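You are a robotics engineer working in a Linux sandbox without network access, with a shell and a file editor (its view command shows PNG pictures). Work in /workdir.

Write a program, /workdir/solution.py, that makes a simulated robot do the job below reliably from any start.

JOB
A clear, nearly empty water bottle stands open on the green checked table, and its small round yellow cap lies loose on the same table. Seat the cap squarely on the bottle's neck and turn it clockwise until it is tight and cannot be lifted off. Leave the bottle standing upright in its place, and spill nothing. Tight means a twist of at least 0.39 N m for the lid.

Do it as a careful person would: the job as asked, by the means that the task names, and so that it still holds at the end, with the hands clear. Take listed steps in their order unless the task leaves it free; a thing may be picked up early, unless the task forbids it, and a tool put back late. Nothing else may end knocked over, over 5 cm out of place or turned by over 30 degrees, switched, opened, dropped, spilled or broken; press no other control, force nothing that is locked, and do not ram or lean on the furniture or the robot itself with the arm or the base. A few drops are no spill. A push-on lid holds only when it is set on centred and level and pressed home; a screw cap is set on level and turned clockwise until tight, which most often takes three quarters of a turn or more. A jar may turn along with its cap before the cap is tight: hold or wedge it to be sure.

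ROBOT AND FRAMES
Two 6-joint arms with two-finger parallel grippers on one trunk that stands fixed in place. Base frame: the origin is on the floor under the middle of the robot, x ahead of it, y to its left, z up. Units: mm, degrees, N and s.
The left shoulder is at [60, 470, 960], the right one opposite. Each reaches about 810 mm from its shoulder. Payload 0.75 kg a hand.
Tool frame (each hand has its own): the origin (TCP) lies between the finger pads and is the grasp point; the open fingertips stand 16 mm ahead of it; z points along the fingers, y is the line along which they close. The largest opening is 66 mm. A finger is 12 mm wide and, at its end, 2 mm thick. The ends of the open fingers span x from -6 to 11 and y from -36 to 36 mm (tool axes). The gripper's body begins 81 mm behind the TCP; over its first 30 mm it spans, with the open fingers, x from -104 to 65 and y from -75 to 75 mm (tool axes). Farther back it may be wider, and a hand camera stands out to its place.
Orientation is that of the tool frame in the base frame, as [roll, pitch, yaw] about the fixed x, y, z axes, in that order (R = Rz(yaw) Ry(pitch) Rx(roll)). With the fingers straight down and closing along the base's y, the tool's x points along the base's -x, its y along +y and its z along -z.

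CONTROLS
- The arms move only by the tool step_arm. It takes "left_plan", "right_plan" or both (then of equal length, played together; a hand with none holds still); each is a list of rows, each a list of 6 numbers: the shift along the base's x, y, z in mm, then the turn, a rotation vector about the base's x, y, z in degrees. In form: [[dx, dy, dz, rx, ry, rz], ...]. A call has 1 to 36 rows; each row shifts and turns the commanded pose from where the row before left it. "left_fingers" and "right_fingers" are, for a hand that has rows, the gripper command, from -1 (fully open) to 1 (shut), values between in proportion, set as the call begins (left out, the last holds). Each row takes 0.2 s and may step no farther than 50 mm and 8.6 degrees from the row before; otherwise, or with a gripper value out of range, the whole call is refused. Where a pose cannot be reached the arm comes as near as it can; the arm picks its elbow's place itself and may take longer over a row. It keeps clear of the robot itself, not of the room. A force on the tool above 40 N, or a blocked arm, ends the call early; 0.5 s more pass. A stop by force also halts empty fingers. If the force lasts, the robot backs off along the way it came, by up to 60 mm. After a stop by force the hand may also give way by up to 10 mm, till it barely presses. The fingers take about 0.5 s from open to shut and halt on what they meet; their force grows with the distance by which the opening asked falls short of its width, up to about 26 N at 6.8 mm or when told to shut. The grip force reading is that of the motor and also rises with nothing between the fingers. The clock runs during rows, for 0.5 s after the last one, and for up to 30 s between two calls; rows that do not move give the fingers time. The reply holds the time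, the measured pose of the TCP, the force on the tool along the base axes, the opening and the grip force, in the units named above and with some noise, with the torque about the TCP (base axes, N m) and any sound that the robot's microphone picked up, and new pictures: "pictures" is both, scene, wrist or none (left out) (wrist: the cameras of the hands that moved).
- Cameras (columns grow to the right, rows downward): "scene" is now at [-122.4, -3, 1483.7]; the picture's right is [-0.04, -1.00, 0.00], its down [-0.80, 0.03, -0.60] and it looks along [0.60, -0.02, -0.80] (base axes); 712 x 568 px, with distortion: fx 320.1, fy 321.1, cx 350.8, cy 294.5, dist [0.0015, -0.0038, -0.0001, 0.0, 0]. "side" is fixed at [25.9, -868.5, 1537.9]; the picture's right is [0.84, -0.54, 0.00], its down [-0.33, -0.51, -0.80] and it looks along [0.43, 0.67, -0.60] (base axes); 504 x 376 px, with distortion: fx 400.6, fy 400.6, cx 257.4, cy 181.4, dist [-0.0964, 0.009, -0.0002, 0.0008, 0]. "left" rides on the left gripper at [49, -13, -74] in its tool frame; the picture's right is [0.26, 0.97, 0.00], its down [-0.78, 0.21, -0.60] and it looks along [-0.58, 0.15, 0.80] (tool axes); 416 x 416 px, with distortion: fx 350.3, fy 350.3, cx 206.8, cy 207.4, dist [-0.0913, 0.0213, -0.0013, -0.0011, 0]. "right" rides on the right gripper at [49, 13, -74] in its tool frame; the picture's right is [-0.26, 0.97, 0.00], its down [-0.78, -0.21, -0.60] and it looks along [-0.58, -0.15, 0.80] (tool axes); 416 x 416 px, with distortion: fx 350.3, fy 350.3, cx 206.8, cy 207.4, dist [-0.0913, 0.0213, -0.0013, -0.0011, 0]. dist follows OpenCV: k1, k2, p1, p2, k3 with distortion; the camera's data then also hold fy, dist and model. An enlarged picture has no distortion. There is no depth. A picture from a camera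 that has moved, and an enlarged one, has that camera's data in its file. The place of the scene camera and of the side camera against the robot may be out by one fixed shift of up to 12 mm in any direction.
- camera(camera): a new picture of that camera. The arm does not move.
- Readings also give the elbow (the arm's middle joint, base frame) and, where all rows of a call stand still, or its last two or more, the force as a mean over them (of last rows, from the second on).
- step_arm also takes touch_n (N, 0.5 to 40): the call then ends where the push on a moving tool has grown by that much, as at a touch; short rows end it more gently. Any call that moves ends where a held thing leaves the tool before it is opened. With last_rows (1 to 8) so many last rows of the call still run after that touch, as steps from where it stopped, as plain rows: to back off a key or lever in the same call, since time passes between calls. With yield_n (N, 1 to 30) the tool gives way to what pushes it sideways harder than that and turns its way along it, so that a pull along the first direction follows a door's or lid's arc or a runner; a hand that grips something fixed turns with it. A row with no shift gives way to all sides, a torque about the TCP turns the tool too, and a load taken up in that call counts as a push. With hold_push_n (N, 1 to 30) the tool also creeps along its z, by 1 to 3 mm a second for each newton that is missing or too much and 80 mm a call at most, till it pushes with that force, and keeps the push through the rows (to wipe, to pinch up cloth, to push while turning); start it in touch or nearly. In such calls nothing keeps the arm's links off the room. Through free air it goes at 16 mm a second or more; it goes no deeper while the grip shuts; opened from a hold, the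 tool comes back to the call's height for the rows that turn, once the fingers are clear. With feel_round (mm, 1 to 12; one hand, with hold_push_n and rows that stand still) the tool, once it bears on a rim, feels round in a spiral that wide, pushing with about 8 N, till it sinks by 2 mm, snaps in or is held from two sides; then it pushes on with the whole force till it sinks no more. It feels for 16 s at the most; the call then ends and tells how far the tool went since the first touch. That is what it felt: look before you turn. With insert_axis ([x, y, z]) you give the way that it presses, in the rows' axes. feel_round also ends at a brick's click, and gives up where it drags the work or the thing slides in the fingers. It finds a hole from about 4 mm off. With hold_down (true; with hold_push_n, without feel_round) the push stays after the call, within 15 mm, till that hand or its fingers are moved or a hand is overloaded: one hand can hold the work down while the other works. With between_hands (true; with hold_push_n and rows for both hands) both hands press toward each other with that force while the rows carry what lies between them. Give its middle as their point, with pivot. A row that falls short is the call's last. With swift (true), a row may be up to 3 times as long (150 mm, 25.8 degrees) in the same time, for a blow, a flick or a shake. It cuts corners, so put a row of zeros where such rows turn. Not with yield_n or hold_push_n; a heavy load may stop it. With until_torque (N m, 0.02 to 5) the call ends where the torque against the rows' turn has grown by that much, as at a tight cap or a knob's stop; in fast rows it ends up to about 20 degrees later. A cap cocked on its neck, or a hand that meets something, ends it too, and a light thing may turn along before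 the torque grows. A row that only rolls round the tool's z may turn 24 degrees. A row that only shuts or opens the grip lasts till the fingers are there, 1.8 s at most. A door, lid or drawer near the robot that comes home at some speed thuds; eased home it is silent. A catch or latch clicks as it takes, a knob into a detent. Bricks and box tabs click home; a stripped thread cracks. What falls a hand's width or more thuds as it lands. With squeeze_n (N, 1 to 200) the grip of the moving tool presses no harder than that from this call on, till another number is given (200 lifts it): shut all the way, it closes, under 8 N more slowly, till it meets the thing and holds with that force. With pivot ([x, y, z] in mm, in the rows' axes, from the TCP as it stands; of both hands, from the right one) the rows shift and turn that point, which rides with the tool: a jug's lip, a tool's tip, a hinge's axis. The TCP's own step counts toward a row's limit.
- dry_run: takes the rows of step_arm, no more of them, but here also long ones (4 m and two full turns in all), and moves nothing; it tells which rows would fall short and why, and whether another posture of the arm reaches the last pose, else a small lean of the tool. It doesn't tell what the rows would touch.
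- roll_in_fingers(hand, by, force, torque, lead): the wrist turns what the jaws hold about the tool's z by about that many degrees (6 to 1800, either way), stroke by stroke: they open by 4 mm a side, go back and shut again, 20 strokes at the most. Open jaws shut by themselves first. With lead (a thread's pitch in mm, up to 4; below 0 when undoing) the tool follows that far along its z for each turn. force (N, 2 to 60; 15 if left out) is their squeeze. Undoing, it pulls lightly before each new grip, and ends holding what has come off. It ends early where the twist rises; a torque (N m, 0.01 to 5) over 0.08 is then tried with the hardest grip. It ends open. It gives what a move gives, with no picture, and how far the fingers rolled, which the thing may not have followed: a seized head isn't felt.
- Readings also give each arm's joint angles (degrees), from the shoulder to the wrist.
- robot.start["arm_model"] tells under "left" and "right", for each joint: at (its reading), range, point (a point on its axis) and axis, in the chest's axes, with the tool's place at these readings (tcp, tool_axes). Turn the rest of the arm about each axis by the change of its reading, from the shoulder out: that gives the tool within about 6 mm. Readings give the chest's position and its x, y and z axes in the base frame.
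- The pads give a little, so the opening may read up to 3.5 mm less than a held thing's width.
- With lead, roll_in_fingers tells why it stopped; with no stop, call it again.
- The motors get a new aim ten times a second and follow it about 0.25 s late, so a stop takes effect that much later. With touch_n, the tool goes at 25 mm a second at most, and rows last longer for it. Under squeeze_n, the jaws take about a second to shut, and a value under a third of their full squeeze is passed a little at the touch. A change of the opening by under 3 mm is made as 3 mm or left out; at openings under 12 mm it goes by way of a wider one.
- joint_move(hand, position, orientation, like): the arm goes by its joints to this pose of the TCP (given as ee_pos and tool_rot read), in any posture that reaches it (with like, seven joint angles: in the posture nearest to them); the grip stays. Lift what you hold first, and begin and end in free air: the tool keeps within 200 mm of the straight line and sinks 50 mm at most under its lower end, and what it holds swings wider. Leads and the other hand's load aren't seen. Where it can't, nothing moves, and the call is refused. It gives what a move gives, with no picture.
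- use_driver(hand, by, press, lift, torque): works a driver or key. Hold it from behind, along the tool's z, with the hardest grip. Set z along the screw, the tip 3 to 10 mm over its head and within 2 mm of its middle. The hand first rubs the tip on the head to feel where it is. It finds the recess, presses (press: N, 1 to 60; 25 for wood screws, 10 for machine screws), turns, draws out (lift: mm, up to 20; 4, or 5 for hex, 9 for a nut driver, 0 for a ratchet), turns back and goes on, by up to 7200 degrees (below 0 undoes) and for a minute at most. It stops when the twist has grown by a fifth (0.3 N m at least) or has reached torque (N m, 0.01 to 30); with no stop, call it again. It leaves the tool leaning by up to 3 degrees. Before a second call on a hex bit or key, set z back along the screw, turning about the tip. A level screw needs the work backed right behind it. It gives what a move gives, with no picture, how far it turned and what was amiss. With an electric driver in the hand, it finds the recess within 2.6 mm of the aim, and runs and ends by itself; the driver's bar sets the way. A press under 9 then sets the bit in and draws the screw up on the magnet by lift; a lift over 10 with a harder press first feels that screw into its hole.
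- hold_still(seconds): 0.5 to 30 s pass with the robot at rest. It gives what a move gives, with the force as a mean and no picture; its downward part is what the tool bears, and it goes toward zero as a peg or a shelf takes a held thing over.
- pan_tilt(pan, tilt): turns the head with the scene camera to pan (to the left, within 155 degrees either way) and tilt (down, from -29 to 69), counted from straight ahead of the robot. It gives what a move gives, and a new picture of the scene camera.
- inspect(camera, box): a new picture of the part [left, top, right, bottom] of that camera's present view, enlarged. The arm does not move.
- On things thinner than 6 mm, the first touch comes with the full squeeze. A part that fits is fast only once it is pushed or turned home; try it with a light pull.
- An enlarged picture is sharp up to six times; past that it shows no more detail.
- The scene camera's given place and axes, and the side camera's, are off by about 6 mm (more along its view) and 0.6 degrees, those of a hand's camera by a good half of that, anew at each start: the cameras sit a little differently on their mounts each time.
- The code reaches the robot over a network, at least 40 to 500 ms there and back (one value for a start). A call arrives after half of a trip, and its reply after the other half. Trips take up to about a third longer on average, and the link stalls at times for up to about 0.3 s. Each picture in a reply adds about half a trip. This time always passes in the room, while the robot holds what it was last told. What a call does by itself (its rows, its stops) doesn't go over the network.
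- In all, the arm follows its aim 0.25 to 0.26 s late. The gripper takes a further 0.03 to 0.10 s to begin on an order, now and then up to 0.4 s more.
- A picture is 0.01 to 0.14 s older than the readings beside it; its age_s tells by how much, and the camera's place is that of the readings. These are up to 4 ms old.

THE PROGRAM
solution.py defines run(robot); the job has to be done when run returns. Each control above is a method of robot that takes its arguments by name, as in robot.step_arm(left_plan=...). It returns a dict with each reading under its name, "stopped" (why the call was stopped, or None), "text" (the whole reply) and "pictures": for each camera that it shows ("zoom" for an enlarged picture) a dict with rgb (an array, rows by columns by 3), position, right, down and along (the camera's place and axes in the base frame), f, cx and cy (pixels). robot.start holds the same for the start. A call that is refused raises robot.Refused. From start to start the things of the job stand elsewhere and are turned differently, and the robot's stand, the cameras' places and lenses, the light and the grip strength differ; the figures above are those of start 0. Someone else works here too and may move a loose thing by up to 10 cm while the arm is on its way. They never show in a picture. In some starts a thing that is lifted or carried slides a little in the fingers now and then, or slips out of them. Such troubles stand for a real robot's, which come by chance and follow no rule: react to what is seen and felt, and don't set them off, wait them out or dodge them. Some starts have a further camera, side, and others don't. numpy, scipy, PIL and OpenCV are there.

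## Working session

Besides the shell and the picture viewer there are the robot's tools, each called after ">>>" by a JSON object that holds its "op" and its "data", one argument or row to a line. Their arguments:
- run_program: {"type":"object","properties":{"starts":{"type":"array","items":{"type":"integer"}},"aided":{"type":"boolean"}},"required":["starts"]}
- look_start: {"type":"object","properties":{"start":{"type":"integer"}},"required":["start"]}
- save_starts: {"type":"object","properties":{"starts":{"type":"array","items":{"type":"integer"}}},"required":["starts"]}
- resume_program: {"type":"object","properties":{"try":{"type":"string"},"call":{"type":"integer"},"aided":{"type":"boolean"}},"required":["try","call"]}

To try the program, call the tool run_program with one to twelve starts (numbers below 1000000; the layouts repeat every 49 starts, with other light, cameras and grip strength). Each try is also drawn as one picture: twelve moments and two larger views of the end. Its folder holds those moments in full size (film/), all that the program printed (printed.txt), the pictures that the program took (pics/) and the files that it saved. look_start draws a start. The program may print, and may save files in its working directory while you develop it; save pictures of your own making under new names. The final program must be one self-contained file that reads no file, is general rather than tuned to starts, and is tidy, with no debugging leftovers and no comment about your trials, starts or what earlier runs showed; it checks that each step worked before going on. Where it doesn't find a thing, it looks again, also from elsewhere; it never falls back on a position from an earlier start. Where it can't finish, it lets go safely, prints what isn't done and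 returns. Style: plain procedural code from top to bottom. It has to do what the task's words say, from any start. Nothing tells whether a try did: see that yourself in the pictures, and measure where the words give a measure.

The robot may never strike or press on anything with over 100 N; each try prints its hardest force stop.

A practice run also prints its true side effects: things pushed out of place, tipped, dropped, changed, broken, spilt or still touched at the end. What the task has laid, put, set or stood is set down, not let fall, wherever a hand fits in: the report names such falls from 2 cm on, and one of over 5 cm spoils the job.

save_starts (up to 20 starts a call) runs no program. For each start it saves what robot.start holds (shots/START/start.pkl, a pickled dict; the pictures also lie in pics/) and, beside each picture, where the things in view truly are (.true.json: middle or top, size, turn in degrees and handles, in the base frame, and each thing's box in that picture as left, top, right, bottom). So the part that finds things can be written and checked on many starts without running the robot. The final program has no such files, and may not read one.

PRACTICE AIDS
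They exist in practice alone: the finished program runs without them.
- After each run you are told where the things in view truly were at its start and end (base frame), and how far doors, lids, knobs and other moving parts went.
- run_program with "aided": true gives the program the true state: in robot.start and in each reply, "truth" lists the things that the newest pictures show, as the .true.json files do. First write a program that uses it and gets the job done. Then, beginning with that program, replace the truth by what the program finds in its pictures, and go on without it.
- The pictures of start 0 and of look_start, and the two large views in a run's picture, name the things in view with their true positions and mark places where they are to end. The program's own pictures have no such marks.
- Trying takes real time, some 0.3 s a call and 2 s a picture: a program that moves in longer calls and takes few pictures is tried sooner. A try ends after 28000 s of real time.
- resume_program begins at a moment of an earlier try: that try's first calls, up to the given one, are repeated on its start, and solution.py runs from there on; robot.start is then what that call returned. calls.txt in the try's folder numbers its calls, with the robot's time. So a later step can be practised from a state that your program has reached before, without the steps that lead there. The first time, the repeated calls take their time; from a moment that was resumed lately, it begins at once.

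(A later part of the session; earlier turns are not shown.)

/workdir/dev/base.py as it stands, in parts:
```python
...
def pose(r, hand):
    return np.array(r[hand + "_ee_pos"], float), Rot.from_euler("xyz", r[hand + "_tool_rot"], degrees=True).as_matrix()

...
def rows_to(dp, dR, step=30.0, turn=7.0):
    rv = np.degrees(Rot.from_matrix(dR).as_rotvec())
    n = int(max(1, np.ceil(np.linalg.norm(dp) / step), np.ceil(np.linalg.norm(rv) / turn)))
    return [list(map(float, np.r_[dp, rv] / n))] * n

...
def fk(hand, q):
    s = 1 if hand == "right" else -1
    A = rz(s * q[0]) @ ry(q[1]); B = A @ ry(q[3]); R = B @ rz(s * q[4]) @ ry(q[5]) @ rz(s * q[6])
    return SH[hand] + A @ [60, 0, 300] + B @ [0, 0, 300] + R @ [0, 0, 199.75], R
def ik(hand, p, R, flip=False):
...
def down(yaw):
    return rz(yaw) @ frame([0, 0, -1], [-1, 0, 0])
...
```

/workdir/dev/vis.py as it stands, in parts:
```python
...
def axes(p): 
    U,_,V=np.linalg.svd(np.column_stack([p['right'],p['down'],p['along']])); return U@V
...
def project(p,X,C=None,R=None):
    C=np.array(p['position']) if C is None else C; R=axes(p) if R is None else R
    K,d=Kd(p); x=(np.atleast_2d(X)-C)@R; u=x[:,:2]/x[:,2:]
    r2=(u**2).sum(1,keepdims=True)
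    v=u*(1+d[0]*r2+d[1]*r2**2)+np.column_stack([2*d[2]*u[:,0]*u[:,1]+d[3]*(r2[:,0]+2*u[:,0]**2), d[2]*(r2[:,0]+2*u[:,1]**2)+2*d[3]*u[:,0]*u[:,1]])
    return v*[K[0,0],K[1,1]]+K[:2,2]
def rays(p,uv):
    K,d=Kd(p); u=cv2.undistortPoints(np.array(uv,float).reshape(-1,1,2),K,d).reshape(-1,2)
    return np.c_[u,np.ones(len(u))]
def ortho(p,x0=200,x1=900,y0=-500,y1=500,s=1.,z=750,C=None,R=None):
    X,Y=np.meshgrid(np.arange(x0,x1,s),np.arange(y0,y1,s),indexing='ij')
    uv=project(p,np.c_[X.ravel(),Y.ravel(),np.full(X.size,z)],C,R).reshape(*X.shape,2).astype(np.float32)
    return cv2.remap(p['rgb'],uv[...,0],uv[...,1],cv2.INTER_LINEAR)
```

View /workdir/my/a.png

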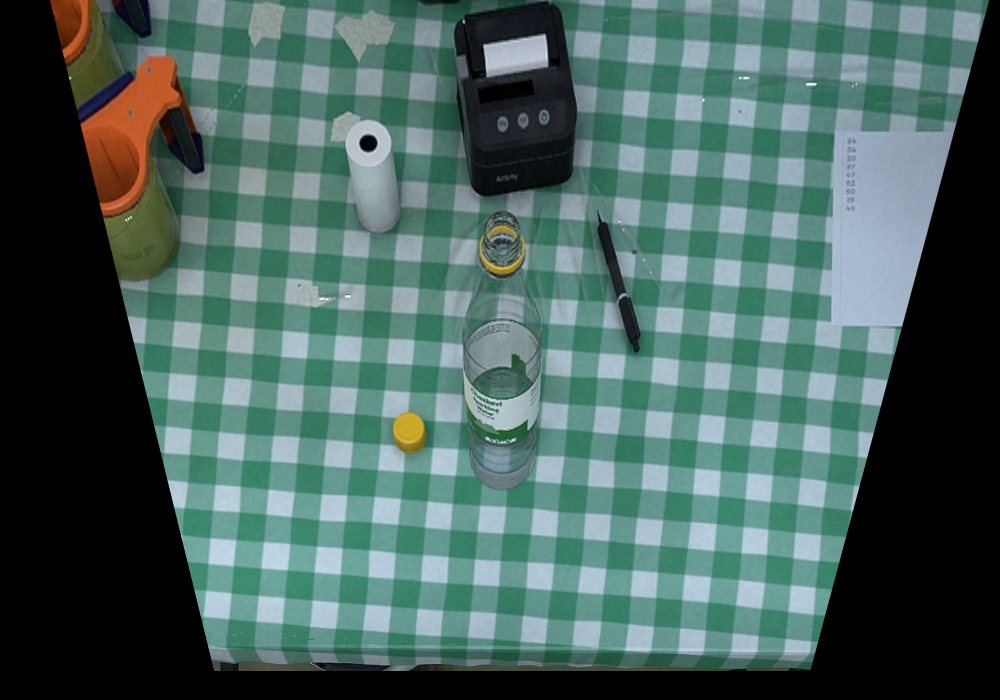

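```bash
cd /workdir; cat >> dev/vis.py <<'E'
def green(rgb):
    f=rgb.astype(np.float32)+4
    return np.log(f[...,1]/f[...,0])
def clothmask(rgb,size):
    f=cv2.GaussianBlur(rgb.astype(np.float32),(0,0),1)+4
    g=np.log(f[...,1]/f[...,0])
    ok=(f[...,1]>0.35*np.percentile(f[...,1],90))&(f[...,2]>0.85*f[...,0])&(g>-0.12)
    return ok
class Map:
    def __init__(s,p,x0=150,x1=1000,y0=-600,y1=600,z=750):
        o=ortho(p,x0,x1,y0,y1,2.,z); s.o=o; s.org=np.array([x0,y0]); s.z=z
        ok=clothmask(o,0); g=green(o)
        s.ok=cv2.erode(ok.astype(np.uint8),np.ones((3,3)))>0
        s.lv={}
        for sg in (7,2):
            w=s.ok.astype(np.float32)
            s.lv[sg]=cv2.GaussianBlur(g*w,(0,0),sg/2)/(cv2.GaussianBlur(w,(0,0),sg/2)+1e-3)
    def at(s,P,sg):
        ij=((P[:,:2]-s.org)/2).T
        return ndimage.map_coordinates(s.lv[sg],ij,order=1,mode='nearest'), ndimage.map_coordinates(s.ok,ij,order=0,mode='constant')
def register(p,tcp,M,x0=None,verbose=False):
    C0=np.array(p['position']); R0=axes(p); rgb=p['rgb']
    ok=cv2.erode(clothmask(rgb,0).astype(np.uint8),np.ones((5,5)))>0
    g=cv2.GaussianBlur(green(rgb),(0,0),1.2)
    st=max(1,rgb.shape[0]//80)
    v,u=np.mgrid[2:rgb.shape[0]:st,2:rgb.shape[1]:st]; k=ok[v,u]; u=u[k]; v=v[k]
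    d=rays(p,np.c_[u,v])@R0.T; d/=np.linalg.norm(d,axis=1)[:,None]; val=g[v,u]
    k=d[:,2]<-0.33; d=d[k]; val=val[k]
    def hit(x,d):
        Q=Rot.from_rotvec(np.radians(x[3:6])).as_matrix(); C=tcp+x[:3]+Q@(C0-tcp); e=d@Q.T
        return C+e*((M.z-C[2])/np.minimum(e[:,2],-0.05))[:,None]
    x0=np.zeros(6) if x0 is None else x0
    P=hit(x0,d); _,good=M.at(P,2)
    mid=np.median(P[good],0); dist=np.linalg.norm(P-mid,axis=1)
    mid=P[good][np.argmin(dist[good])]; dist=np.linalg.norm(P-mid,axis=1)
    near=dist<55
    sh=np.arange(-48,49,4.); S=np.zeros((len(sh),len(sh)))
    for i,a in enumerate(sh):
        for j,b in enumerate(sh):
            m,gd=M.at(P[near]+[a,b,0],7)
            S[i,j]=np.corrcoef(m,val[near])[0,1]
    pk=np.argwhere((S==ndimage.maximum_filter(S,5))&(S>0.5*S.max()))
    res=[]
    for i,j in pk:
        x=x0+[sh[i],sh[j],0,0,0,0]; xs=x.copy()
        for rad,sg in ((55,7),(90,7),(150,7),(250,7),(1000,2),(1000,2)):
            k=(dist<rad)&M.at(hit(x,d),sg)[1]
            if k.sum()<50: break
            dd=d[k]; vv=val[k]; vv=(vv-vv.mean())/vv.std()
            m=M.at(hit(x,dd),sg)[0]; mu,sd=m.mean(),m.std()
            f=lambda x: np.r_[(M.at(hit(x,dd),sg)[0]-mu)/sd-vv, 2*(x-xs)/[40,40,20,3,3,3]]
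            x=least_squares(f,x,loss='cauchy',f_scale=0.7,x_scale=[3,3,3,1,1,1],diff_step=None,max_nfev=12).x
        else:
            m,gd=M.at(hit(x,d),2)
            res.append((np.corrcoef(m[gd],val[gd])[0,1],x,gd.sum()))
    res.sort(key=lambda t:-t[0])
    if verbose:
        for r in res: print('    ',round(r[0],3),r[1],r[2])
    return res
E
cat > /tmp/t.py <<'E'
exec(open('dev/vis.py').read())
import time
L=pickle.load(open('runs/006_start4/log.pkl','rb'))
M=Map(dict(L)['map']['pictures']['zoom'])
for tag,r in L:
    if tag in 'LR':
        h={'L':'left','R':'right'}[tag]
        t=time.time()
        print(tag,r[h+'_ee_pos'],r[h+'_joint angles'])
        try: register(r['pictures'][h],np.array(r[h+'_ee_pos']),M,verbose=True)
        except Exception as e: print(e)
        print('  ',round(time.time()-t,1))
E
python3 /tmp/t.py
```

```text
L [393.7, 252.4, 1050.4] [33.3, 7.4, 0.0, 82.5, -0.4, 89.9, 32.9]
     0.854 [  3.82 -27.33  -0.79  -0.4   -0.01   1.8 ] 2918
     0.836 [ 9.29 23.96  0.16 -0.2   0.    2.18] 2319
     0.802 [ 55.74 -30.24   0.25  -0.69  -0.03   1.73] 2858
     0.782 [-43.62  29.5    0.92  -0.16   0.02   1.51] 2284
     0.767 [-48.25 -21.79  -1.22  -0.35   0.01   1.22] 2826
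   1.0
L [403.4, 247.0, 905.2] [33.2, 15.3, 0.0, 100.1, -0.4, 64.0, 33.3]
     0.885 [  8.28 -16.66  -0.44  -0.6    0.01   3.51] 4302
     0.869 [-38.12  39.78  -0.19  -0.32   0.01   3.88] 3085
     0.826 [14.42 36.03  0.08 -0.3  -0.    3.12] 3330
     0.794 [-43.49 -10.49  -0.02  -0.62   0.02   2.6 ] 4053
   1.2
L [399.2, 250.7, 819.8] [32.8, 23.5, 0.0, 106.3, 0.3, 50.3, 32.7]
     0.933 [-35.39  46.44  -0.02  -0.09   0.11   4.59] 3380
     0.922 [16.92 42.31  0.   -0.23  0.03  4.27] 3853
     0.913 [ 11.16 -10.76   0.01  -0.57   0.03   4.2 ] 5291
     0.889 [-41.08  -4.61   0.01  -0.85   0.06   3.76] 4944
     0.881 [-46.02 -59.54   0.07  -0.96   0.01   4.18] 5559
   1.8
L [394.8, 254.3, 881.9] [32.7, 17.3, 0.0, 102.1, 0.3, 63.2, -27.2]
     0.696 [  9.39 -19.18   0.29  -0.42  -0.02   3.57] 5447
     0.633 [-42.95 -14.22   0.07  -0.32   0.02   2.87] 5380
     0.607 [15.68 33.26  0.49 -0.19 -0.01  2.42] 4947
     0.577 [-36.06  37.94   0.27  -0.18  -0.01   1.81] 4676
   1.4
L [401.6, 248.3, 900.2] [31.8, 16.4, 0.0, 99.6, 2.6, 65.3, -89.5]
     0.583 [  8.72 -24.76   3.23   0.01   0.4    2.05] 4745
     0.572 [-44.31 -18.84   4.84  -0.03   0.08   1.51] 4301
     0.541 [11.84 27.12  0.29 -0.    0.13  2.18] 4586
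     0.52 [-39.5   33.01   0.62  -0.     0.06   1.26] 4105
   1.5
L [401.8, 248.1, 912.8] [31.7, 16.3, 0.0, 97.0, 2.9, 69.4, -175.0]
     0.9 [-49.39 -18.65   6.37  -0.01  -0.01   2.33] 2192
     0.888 [ 9.07 29.03  9.1  -0.02  0.    1.99] 2009
     0.869 [-44.18  32.9    5.85   0.06  -0.02   1.27] 1654
     0.822 [  2.02 -24.38   0.79   0.05   0.2    1.51] 2686
     0.81 [ 52.06 -25.67  -0.89  -0.5   -0.56   3.24] 2830
     0.779 [58.9  22.73  0.65  0.04 -0.11  1.12] 2271
   1.6
L [401.3, 247.0, 913.0] [31.9, 16.4, 0.0, 96.9, 2.7, 69.5, -175.4]
     0.893 [  4.71 -23.81   9.41  -0.    -0.     1.9 ] 2651
     0.885 [61.6  26.04  9.13 -0.04 -0.08  3.01] 2220
     0.855 [-43.36  32.88   5.98   0.02   0.03   0.71] 1656
     0.839 [-50.93 -18.77   1.02   0.     0.04   1.33] 2224
     0.831 [ 55.97 -27.47  -0.08   0.17   0.57   3.1 ] 2824
     0.813 [ 7.05 27.35  1.41 -0.03  0.11  0.96] 2042
   1.3
L [433.1, 148.9, 999.3] [40.8, 29.1, 0.0, 59.8, -0.1, 92.8, -19.7]
     0.82 [  6.6  -11.18  -1.69  -4.37   0.71   2.28] 4679
     0.464 [ 7.06 24.84  1.28 -0.5   0.15  1.48] 4809
     0.425 [-50.61 -24.56  -1.11  -0.15  -0.     1.65] 4788
     0.416 [-45.79  27.69  -0.78  -0.     0.16   1.45] 4875
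   1.3
L [430.3, 147.3, 989.5] [40.8, 29.0, 0.0, 61.8, 0.5, 91.0, -78.9]
     0.534 [  0.02 -30.68  15.17   0.     0.03   1.26] 3823
     0.534 [-48.46 -26.63  20.97   0.2    0.45   0.49] 3339
     0.435 [55.39 14.89 -0.71  0.   -0.11  1.52] 3985
     0.419 [-48.95  22.53   0.51   0.     0.02   0.44] 3639
     0.406 [ 3.1  16.69  0.94  0.03  0.12  0.63] 3946
     0.368 [ 54.21 -35.8   -5.01  -0.63   0.6    2.61] 3817
   1.8
L [303.4, 449.1, 1110.5] [6.7, -20.3, 0.0, 101.1, -2.2, 100.3, 5.8]
     0.673 [ 26.04 -32.13   2.54  -0.35  -0.01   0.29] 860
     0.636 [-27.81 -28.81   8.65  -0.07   0.13   0.41] 791
   0.2
R [447.1, -302.0, 1000.6] [23.5, 12.9, 0.0, 84.5, 0.0, 82.8, 23.2]
     0.541 [22.12  1.07  0.11 -0.55 -0.15  3.57] 3345
     0.513 [ 15.75 -52.76  -2.2   -0.18   0.05   1.06] 2620
     0.459 [-38.31 -45.84   0.91  -0.64  -0.02   1.81] 2639
     0.405 [-30.3    6.3   -2.3   -0.87  -0.14   2.68] 3368
   1.0
R [450.4, -298.0, 1050.3] [24.2, 14.0, 0.0, 73.4, -0.8, 93.6, 113.9]
     0.915 [ 30.63 -16.23  12.98   0.01  -0.02   1.57] 1214
     0.794 [-20.38  -7.87  21.77   0.08   0.05   3.2 ] 1049
     0.553 [38.69 34.16 16.12  0.07  0.06  0.79] 1912
     0.539 [-14.56  40.59  14.66   0.01   0.01   1.27] 1721
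   0.5
R [422.5, -251.0, 1053.9] [3.1, 12.5, 0.0, 115.4, 92.0, 86.5, 52.5]
     0.398 [-10.58 -41.09  -3.22  -0.05  -1.07   2.28] 2473
     0.346 [ 47.54 -45.67   0.86   0.01  -0.38   2.78] 2608
     0.298 [-5.59  4.27 -2.03  0.17 -0.33  1.33] 2383
     0.251 [-3.1  51.76  4.2   0.45 -0.68  1.15] 2243
     0.172 [48.12 10.56  2.8  -0.03 -0.24  0.09] 2515
     0.116 [54.19 45.22 -0.11  0.05 -0.06  0.24] 2441
   0.7
R [414.0, -140.5, 995.5] [21.1, 21.0, 0.0, 117.3, 109.7, 73.5, 39.3]
     0.258 [-12.76 -31.98  -0.53  -0.07  -0.21   0.41] 2678
     0.254 [-9.3  18.85 -6.34  0.05 -0.33  0.45] 2586
     0.199 [ 43.63 -34.2    0.11   0.02  -0.28   0.45] 2887
     0.182 [47.44 10.21  1.86 -0.31 -0.07  0.58] 2767
   0.4
R [417.5, -138.7, 938.5] [21.3, 29.9, 0.0, 117.1, 112.7, 76.0, 29.9]
     0.363 [-15.56 -20.53   0.01   0.04  -0.52   1.62] 3251
     0.343 [-9.93 30.54 -0.9  -0.01 -0.5   1.84] 3117
     0.264 [ 39.6  -24.47  -2.85  -0.01  -0.13   1.05] 3400
     0.232 [41.79 22.22 -2.82 -0.05 -0.37  1.  ] 3271
   0.6
R [417.9, -71.1, 932.0] [30.4, 34.3, 0.0, 109.6, 119.9, 70.0, 30.6]
     0.355 [-9.72 26.58 -0.09 -0.22 -0.29  0.36] 2895
     0.316 [-12.37 -25.83  -0.37   0.    -0.18   0.58] 3092
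     0.309 [ 41.99 -37.8   -0.12   0.02   0.04   0.37] 3225
     0.309 [44.49 17.57 -0.27 -0.25 -0.16  0.54] 3052
   0.8
R [426.6, -29.1, 934.0] [34.7, 37.4, 0.0, 102.1, 122.3, 65.4, 33.1]
     0.379 [-3.26 25.   -1.37  0.01 -0.05  1.69] 2721
     0.315 [ -9.44 -28.54  -0.26  -0.02  -0.13   0.63] 2956
     0.274 [ 42.77 -36.43   0.12   0.06  -0.02   0.51] 3095
     0.256 [50.28 20.91 -3.64 -0.98  0.76  0.49] 2966
   0.8
```

```bash
cd /workdir; cat >> dev/vis.py <<'E'

class Map:
    def __init__(s,p,x0=150,x1=1000,y0=-600,y1=600,z=750):
        o=ortho(p,x0,x1,y0,y1,2.,z); s.o=o; s.org=np.array([x0,y0]); s.z=z
        w=cv2.erode(clothmask(o,0).astype(np.uint8),np.ones((3,3))).astype(np.float32); g=green(o)
        s.lv={}
        for sg in (7,2):
            b=cv2.GaussianBlur(g*w,(0,0),sg/2)/(cv2.GaussianBlur(w,(0,0),sg/2)+1e-3)
            s.lv[sg]=np.dstack([b,*np.gradient(b,2.),w]).astype(np.float32)
    def at(s,P,sg):
        ij=((P[:,:2]-s.org)/2).astype(np.float32)
        return cv2.remap(s.lv[sg],ij[None,:,1],ij[None,:,0],cv2.INTER_LINEAR)[0]
def register(p,tcp,M,x0=None,verbose=False):
    C0=np.array(p['position']); R0=axes(p); rgb=p['rgb']
    ok=cv2.erode(clothmask(rgb,0).astype(np.uint8),np.ones((5,5)))>0
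    g=cv2.GaussianBlur(green(rgb),(0,0),1.2)
    st=max(1,rgb.shape[0]//80)
    v,u=np.mgrid[2:rgb.shape[0]:st,2:rgb.shape[1]:st]; k=ok[v,u]; u=u[k]; v=v[k]
    d=rays(p,np.c_[u,v])@R0.T; d/=np.linalg.norm(d,axis=1)[:,None]; val=g[v,u]
    k=d[:,2]<-0.36; d=d[k]; val=val[k]
    def hit(t,Q,d):
        C=tcp+t+Q@(C0-tcp); e=d@Q.T
        return C+e*((M.z-C[2])/np.minimum(e[:,2],-0.05))[:,None],e
    x0=np.zeros(6) if x0 is None else x0
    Q0=Rot.from_rotvec(np.radians(x0[3:])).as_matrix()
    P,_=hit(x0[:3],Q0,d); good=M.at(P,2)[:,3]>0.9
    # seed: most contrasty patch near the middle
    cand=P[good][::37]; best=None
    sc=[((np.linalg.norm(P-c,axis=1)<55)&good).sum()*val[np.linalg.norm(P-c,axis=1)<55].std() for c in cand]
    mid=cand[np.argmax(sc)]; dist=np.linalg.norm(P-mid,axis=1)
    near=dist<55
    sh=np.arange(-60,61,4.); S=np.zeros((len(sh),len(sh)))
    for i,a in enumerate(sh):
        for j,b in enumerate(sh):
            S[i,j]=np.corrcoef(M.at(P[near]+[a,b,0],7)[:,0],val[near])[0,1]
    S=np.nan_to_num(S)
    pk=np.argwhere((S==ndimage.maximum_filter(S,7))&(S>0.4*S.max()))
    res=[]
    for i,j in pk:
        t=x0[:3]+[sh[i],sh[j],0]; Q=Q0.copy()
        for rad,sg in ((55,7),(80,7),(120,7),(180,7),(260,7),(1000,7),(1000,2)):
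            k=dist<rad
            for it in range(6):
                Pk,e=hit(t,Q,d[k]); m=M.at(Pk,sg); w=(m[:,3]>0.9)*1.
                if w.sum()<50: break
                vv=val[k]; on=w>0
                sd=m[on,0].std()
                r=(m[:,0]-m[on,0].mean())/sd-(vv-vv[on].mean())/vv[on].std()
                gr=np.c_[m[:,1],m[:,2],-(m[:,1]*e[:,0]+m[:,2]*e[:,1])/e[:,2]]/sd
                J=np.c_[gr,np.radians(np.cross(Pk-tcp-t,gr))]
                w=w/(1+(r/0.7)**2)
                dx=-np.linalg.solve(J.T@(J*w[:,None])+np.diag([.05,.05,.05,2,2,2]),J.T@(w*r))
                t=t+dx[:3]; Q=Rot.from_rotvec(np.radians(dx[3:])).as_matrix()@Q
        m=M.at(hit(t,Q,d)[0],2); gd=m[:,3]>0.9
        if gd.sum()>200: res.append((np.corrcoef(m[gd,0],val[gd])[0,1],np.r_[t,np.degrees(Rot.from_matrix(Q).as_rotvec())],gd.sum()))
    res.sort(key=lambda t:-t[0])
    if verbose:
        for r in res[:3]: print('    ',round(r[0],3),r[1],r[2])
    return res
E
python3 /tmp/t.py 2>&1 | grep -v Warn
```

```text
L [393.7, 252.4, 1050.4] [33.3, 7.4, 0.0, 82.5, -0.4, 89.9, 32.9]
     0.964 [ 8.47 -8.62  8.14 -4.17  1.39  2.56] 2938
     0.916 [12.91 42.72 11.63 -3.71  1.57  2.63] 2283
     0.914 [64.25 35.46 10.62 -3.25  1.24  2.71] 2359
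   0.4
L [403.4, 247.0, 905.2] [33.2, 15.3, 0.0, 100.1, -0.4, 64.0, 33.3]
     0.974 [11.75 -9.32  3.95 -3.72  1.3   4.34] 4284
     0.946 [-40.79  -3.89   4.2   -3.92   1.44   4.24] 4006
     0.931 [15.98 43.05  5.42 -3.25  1.36  4.48] 3231
   0.6
L [399.2, 250.7, 819.8] [32.8, 23.5, 0.0, 106.3, 0.3, 50.3, 32.7]
     0.985 [13.14 -8.25  1.21 -3.27  1.02  5.21] 5290
     0.975 [-35.7   50.07   2.15  -3.14   1.07   5.18] 3305
     0.971 [-44.27 -55.94   0.86  -3.81   0.95   4.98] 5537
   0.7
L [394.8, 254.3, 881.9] [32.7, 17.3, 0.0, 102.1, 0.3, 63.2, -27.2]
     0.885 [  9.91 -11.09   3.14  -3.56   0.83   4.76] 5453
     0.86 [-43.82  -6.31   3.64  -3.5    0.72   4.81] 5330
     0.856 [67.4  38.49  4.   -3.61  0.97  4.61] 5063
   0.6
L [401.6, 248.3, 900.2] [31.8, 16.4, 0.0, 99.6, 2.6, 65.3, -89.5]
     0.862 [  8.79 -10.65   5.98  -3.83   1.03   4.46] 4562
     0.846 [  4.34 -63.63   6.5   -3.74   0.91   4.51] 4374
     0.845 [-49.49 -59.4    5.28  -3.83   0.78   4.54] 3939
   0.5
L [401.8, 248.1, 912.8] [31.7, 16.3, 0.0, 97.0, 2.9, 69.4, -175.0]
     0.937 [13.17 44.41  4.77 -4.09  1.72  3.97] 1984
     0.937 [-42.75  48.62   7.32  -3.82   0.64   3.99] 1594
     0.934 [  9.74 -10.49   4.57  -3.58   2.07   3.98] 2657
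   0.4
L [401.3, 247.0, 913.0] [31.9, 16.4, 0.0, 96.9, 2.7, 69.5, -175.4]
     0.934 [ 10.   -10.11   4.5   -3.58   2.15   3.99] 2655
     0.931 [-47.02  -7.73   7.87  -2.86   0.61   3.74] 2146
     0.929 [  4.69 -63.69   3.8   -3.42   2.02   4.16] 3012
   0.3
L [433.1, 148.9, 999.3] [40.8, 29.1, 0.0, 59.8, -0.1, 92.8, -19.7]
     0.87 [  7.57 -12.55   7.71  -3.8    1.57   2.63] 4676
     0.833 [ 59.17 -17.33   7.52  -3.78   1.38   2.71] 4394
     0.831 [-45.04  -8.17   8.54  -3.69   1.66   2.64] 4639
   0.4
L [430.3, 147.3, 989.5] [40.8, 29.0, 0.0, 61.8, 0.5, 91.0, -78.9]
     0.802 [ 8.54 41.15  9.69 -3.99  1.49  2.91] 3785
     0.799 [-45.91  45.13  10.28  -3.82   1.19   2.92] 3432
     0.798 [64.97 89.85  7.65 -4.24  1.46  3.05] 3920
   0.3
L [303.4, 449.1, 1110.5] [6.7, -20.3, 0.0, 101.1, -2.2, 100.3, 5.8]
     0.992 [ 9.94 -5.73  9.61 -4.12 -0.69  1.93] 800
     0.959 [-42.89  -4.36  10.93  -3.64  -0.67   1.92] 735
     0.936 [14.45 36.63 22.75 -2.01 -0.47  1.86] 414
   0.2
R [447.1, -302.0, 1000.6] [23.5, 12.9, 0.0, 84.5, 0.0, 82.8, 23.2]
     0.994 [  6.74 -22.12  15.48  -8.14  -1.36   5.29] 2554
     0.896 [-45.1  -16.77  18.27  -8.19  -0.94   5.3 ] 2581
     0.858 [ 57.11 -26.94  14.2   -8.24  -1.81   5.36] 2502
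   0.4
R [450.4, -298.0, 1050.3] [24.2, 14.0, 0.0, 73.4, -0.8, 93.6, 113.9]
     0.905 [24.43 -4.97 20.95 -1.43 -1.21  3.55] 1207
     0.597 [-42.25  77.74  23.5   -5.54  -4.25   5.12] 1691
     0.584 [-87.68  82.63  23.4   -5.48  -2.94   5.21] 1406
   0.2
R [422.5, -251.0, 1053.9] [3.1, 12.5, 0.0, 115.4, 92.0, 86.5, 52.5]
     0.832 [-63.9   -2.89  -4.    -5.04  -3.06   7.41] 2282
     0.818 [-60.3   49.41  -3.56  -5.05  -3.2    7.44] 2208
     0.817 [-9.67 -8.02 -2.84 -5.11 -2.94  7.53] 2656
   0.3
R [414.0, -140.5, 995.5] [21.1, 21.0, 0.0, 117.3, 109.7, 73.5, 39.3]
     0.801 [-75.01 -50.97  -0.72  -4.29  -4.59   8.04] 2415
     0.789 [-20.34 -56.36   0.87  -4.36  -4.36   8.22] 2869
     0.782 [-71.24   0.81  -2.    -4.04  -4.64   7.95] 2342
   0.5
R [417.5, -138.7, 938.5] [21.3, 29.9, 0.0, 117.1, 112.7, 76.0, 29.9]
     0.806 [-19.16  -5.26   1.35  -3.23  -4.27   8.55] 3309
     0.798 [-23.21 -57.34   1.36  -3.3   -4.22   8.54] 3311
     0.796 [-77.12 -52.05   0.59  -3.28  -4.32   8.36] 2846
   0.4
R [417.9, -71.1, 932.0] [30.4, 34.3, 0.0, 109.6, 119.9, 70.0, 30.6]
     0.786 [-24.01 -54.68  -0.59  -3.41  -4.94   8.47] 3274
     0.759 [-20.32  -3.34  -1.43  -3.12  -4.94   8.31] 3150
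     0.741 [-16.88  49.06  -1.25  -3.05  -5.03   8.2 ] 2909
   0.4
R [426.6, -29.1, 934.0] [34.7, 37.4, 0.0, 102.1, 122.3, 65.4, 33.1]
     0.765 [-22.87 -54.33  -0.08  -3.85  -5.42   8.31] 3211
     0.753 [-16.13  50.06   1.49  -3.9   -5.69   8.02] 2756
     0.72 [-19.63  -2.47   0.38  -3.8   -5.53   8.12] 3033
   0.4
```

```bash
cd /workdir; cat > /tmp/t2.py <<'E'
exec(open('dev/base.py').read())
exec(open('dev/vis.py').read())
L=pickle.load(open('runs/006_start4/log.pkl','rb'))
M=Map(dict(L)['map']['pictures']['zoom'])
D={'left':[],'right':[]}; ims=[]
for tag,r in L:
    if tag in 'LR':
        h={'L':'left','R':'right'}[tag]
        res=register(r['pictures'][h],np.array(r[h+'_ee_pos']),M)
        ref=np.array([10,-8]) if r[h+'_tool_rot'][1]>-45 else np.array([-18,-5])
        x=min(res,key=lambda t:np.linalg.norm(t[1][:2]-ref))[1]
        D[h].append((np.array(r[h+'_joint angles']),x))
        im=r['pictures'][h]['rgb'].copy(); im[~clothmask(im,0)]=(90,0,0); ims.append(cv2.resize(im,(260,260)))
cv2.imwrite('my/a.png',np.vstack([np.hstack(ims[:6]),np.hstack(ims[-6:])])[...,::-1])
def model(h,q,d):
    p0,R0=fk(h,q); p,R=fk(h,q+np.insert(d,2,0))
    return np.r_[p-p0,np.degrees(Rot.from_matrix(R@R0.T).as_rotvec())]
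def f(x):
    out=[]
    for k,h in enumerate(D):
        for q,e in D[h]:
            p,R=fk(h,q)
            m=model(h,q,x[6*k:6*k+6])+x[12:18]+np.r_[np.cross(np.radians(x[15:18]),p-[450,0,750]),0,0,0]+np.r_[R@x[18+6*k:21+6*k],R@x[21+6*k:24+6*k]]
            out.append((m-e)/[1.5,1.5,1.5,.3,.3,.3])
    return np.r_[np.ravel(out),x[12:15]/10,x[15:18]/.6,x[18:21]/3,x[21:24]/.4,x[24:27]/3,x[27:30]/.4]
s=least_squares(f,np.zeros(30)); print(s.x.reshape(-1,6)); print(s.fun[:-18].reshape(-1,6)*[1.5,1.5,1.5,.3,.3,.3])
E
python3 /tmp/t2.py 2>&1 | grep -v Warn
```

```text
[[-1.39  1.14 -2.56  3.63  0.11  0.78]
 [ 0.65 -0.25 -0.02 -7.09 -2.05 -2.93]
 [-0.22 -2.29  5.8  -0.22  0.71  0.59]
 [-1.59  0.29  4.23 -0.16 -0.25  0.01]
 [10.87 -2.2  -6.68  2.46  2.34 -0.05]]
[[ 1.18 -0.74 -0.99  0.34 -0.06  0.15]
 [-0.42 -0.76  1.64  0.16 -0.16 -0.07]
 [-1.02 -1.53  2.63  0.13 -0.15 -0.17]
 [ 0.68 -0.93  1.88 -0.16  0.2  -0.26]
 [ 0.63 -1.51 -0.07 -0.15  0.29 -0.14]
 [-1.66  0.24  1.52 -0.17 -0.42  0.16]
 [-1.97 -0.13  1.54 -0.17 -0.49  0.15]
 [ 1.25  3.65 -2.76 -0.16  0.21  0.01]
 [ 1.87  2.3  -4.4  -0.15  0.44  0.05]
 [-0.29 -3.57  0.16  0.36  0.2   0.19]
 [ 3.07  3.63  1.82 -0.15 -0.42 -0.05]
 [-5.55 -0.31 -3.64 -2.04 -0.46  0.41]
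 [ 1.48  2.29 -1.22  0.47 -0.09 -0.93]
 [ 0.81 -0.43 -1.49  0.41 -0.06 -0.39]
 [-0.42  0.8  -0.16 -0.06  0.13  0.16]
 [ 0.2  -1.13  2.8  -0.1   0.11  0.15]
 [ 0.17 -1.83  0.62  0.46  0.2  -0.08]]
```

View /workdir/my/a.png

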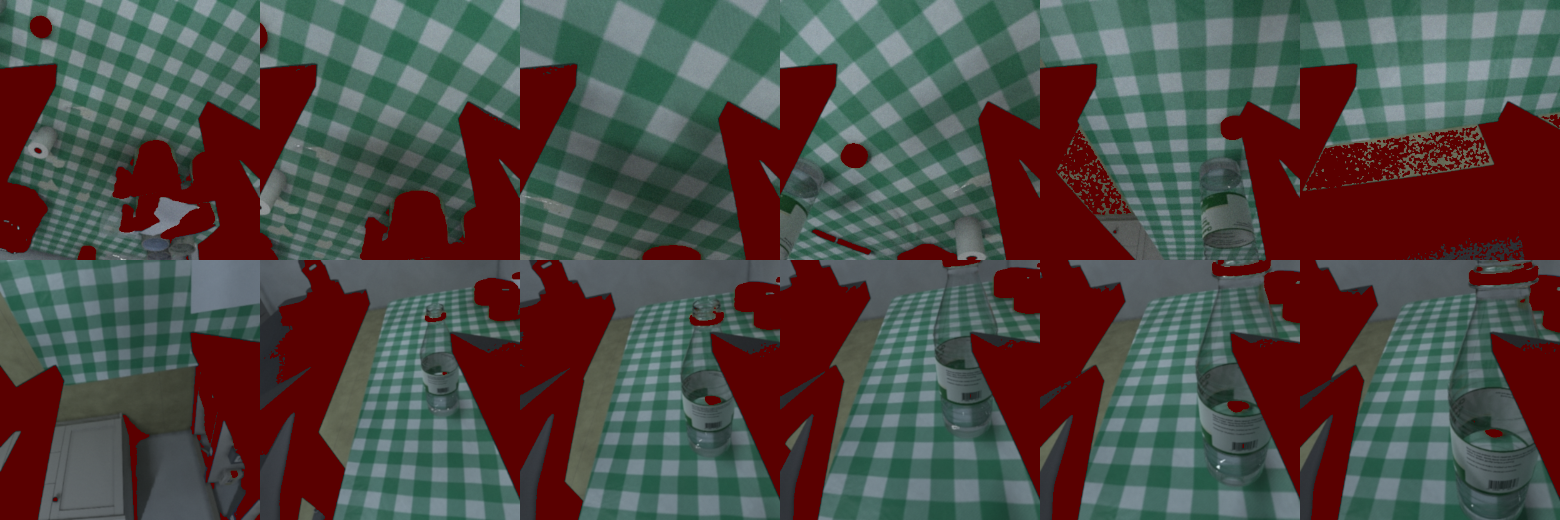

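```bash
cd /workdir; cat > /tmp/t3.py <<'E'
exec(open('dev/vis.py').read())
L=pickle.load(open('runs/006_start4/log.pkl','rb'))
M=Map(dict(L)['map']['pictures']['zoom'])
Rs=[r for t,r in L if t=='R']; Zs=[r for t,r in L if t=='Rz']
out=[]
for r,z in list(zip(Rs[3:],Zs))[:3]:
    p=r['pictures']['right']; tcp=np.array(r['right_ee_pos'])
    res=register(p,tcp,M); x=min(res,key=lambda t:np.linalg.norm(t[1][:2]-[-18,-5]))[1]
    Q=Rot.from_rotvec(np.radians(x[3:])).as_matrix(); C=tcp+x[:3]+Q@(p['position']-tcp); R=Q@axes(p)
    zp=z['pictures']['zoom']; print(zp['rgb'].shape,zp['f'],C)
    B=np.array([440,0.,0]); v=(B-C)*[1,1,0]; v/=np.linalg.norm(v); s=np.cross(v,[0,0,1])
    a,h=np.meshgrid(np.arange(-50,50,.25),np.arange(975,740,-.25))
    X=B+a.reshape(-1,1)*s+h.reshape(-1,1)*[0,0,1]
    uv=project(zp,X,C,R).reshape(*a.shape,2).astype(np.float32)
    im=np.clip(cv2.remap(zp['rgb'],uv[...,0],uv[...,1],cv2.INTER_CUBIC)*1.6,0,255).astype(np.uint8)
    for zz in range(750,975,10):
        y=int((975-zz)*4); cv2.line(im,(0,y),(20,y),(255,0,0),1); cv2.putText(im,str(zz-750),(22,y+4),0,.4,(255,255,0))
    out.append(im)
cv2.imwrite('my/a.png',np.hstack(out)[...,::-1])
E
python3 /tmp/t3.py 2>&1 | grep -v Warn
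```

```text
(416, 416, 3) 328.8 [ 411.23 -212.71 1050.18]
(416, 416, 3) 328.8 [ 411.24 -212.76  993.16]
(416, 416, 3) 328.8 [ 409.82 -143.32  983.55]
```

View /workdir/my/a.png

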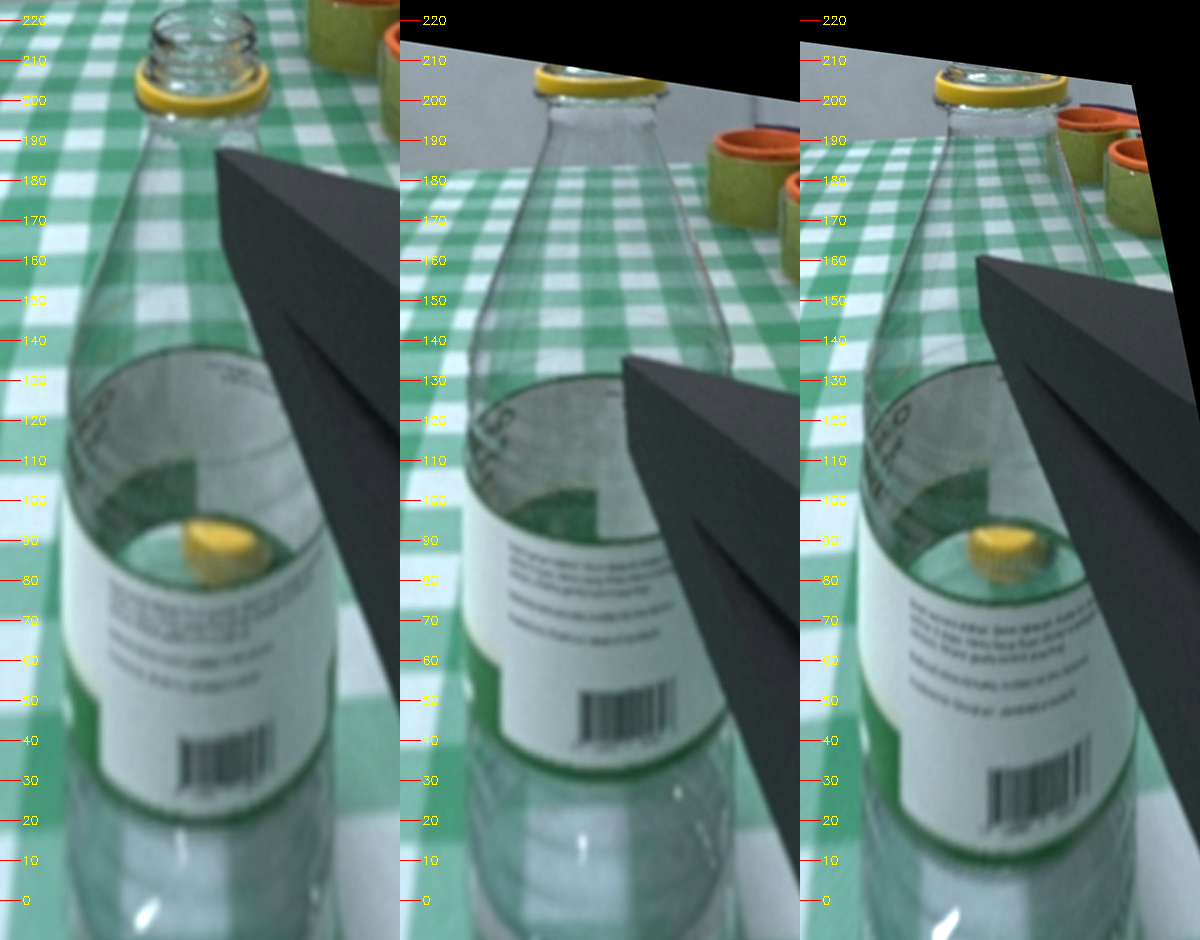

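```bash
cd /workdir; cat > dev/e3.py <<'E'
def run(robot):
    r = robot.start
    cmd = {h: pose(r, h) for h in ("left", "right")}
    def mv(h, p, R, tag, still=3, step=30, **kw):
        p0, R0 = cmd[h]
        rows = rows_to(np.array(p) - p0, R @ R0.T, step) + [[0] * 6] * still
        r = robot.step_arm(**{h + "_plan": rows}, **kw)
        cmd[h] = (np.array(p, float), R)
        rep(h, r, tag)
        return r
    def rep(h, r, tag):
        p, R = cmd[h]; pm, Rm = pose(r, h)
        print("%-8s" % tag, "%5.1f" % r["clock"], "dp", pm - p, "dq", np.delete(ik(h, pm, Rm) - ik(h, p, R), 2), "F", r[h + "_force"], r["stopped"] or "")
    mv("right", [420, -420, 1100], down(0), "away")
    P = np.array([400, 200, 1000.]); D = down(0)
    mv("left", P, D, "go")
    for i in range(2): rep("left", robot.hold_still(seconds=2), "still")
    for d in ([0, 0, 40], [0, 0, 0], [0, 0, -20], [0, 0, -40], [0, 0, -35], [0, 0, -30], [0, 0, -25], [0, 0, -20], [0, 0, 0], [24, -18, 0], [0, 0, 0], [-24, 18, 0], [0, 0, 0], [18, 24, 0], [0, 0, 0], [-18, -24, 0], [0, 0, 0]):
        mv("left", P + d, D, str(d).replace(" ", ""))
    for i in range(2): rep("left", robot.hold_still(seconds=3), "still")
    mv("left", P + [0, 0, -190], D, "low")
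    r = mv("left", P + [0, 0, -260], D, "touch", step=5, touch_n=4)
    print(r["text"])
    for i in range(2): rep("left", robot.step_arm(left_plan=[[0] * 6] * 3), "still")
    cmd["left"] = pose(robot.hold_still(seconds=.5), "left")
    mv("left", cmd["left"][0] + [0, 0, 30], cmd["left"][1], "up")
    mv("left", cmd["left"][0] + [0, 0, 30], cmd["left"][1], "up")
    mv("left", cmd["left"][0] + [0, 0, -30], cmd["left"][1], "down")
E
cat dev/base.py dev/e3.py > solution.py
```

```text
(no output)
```

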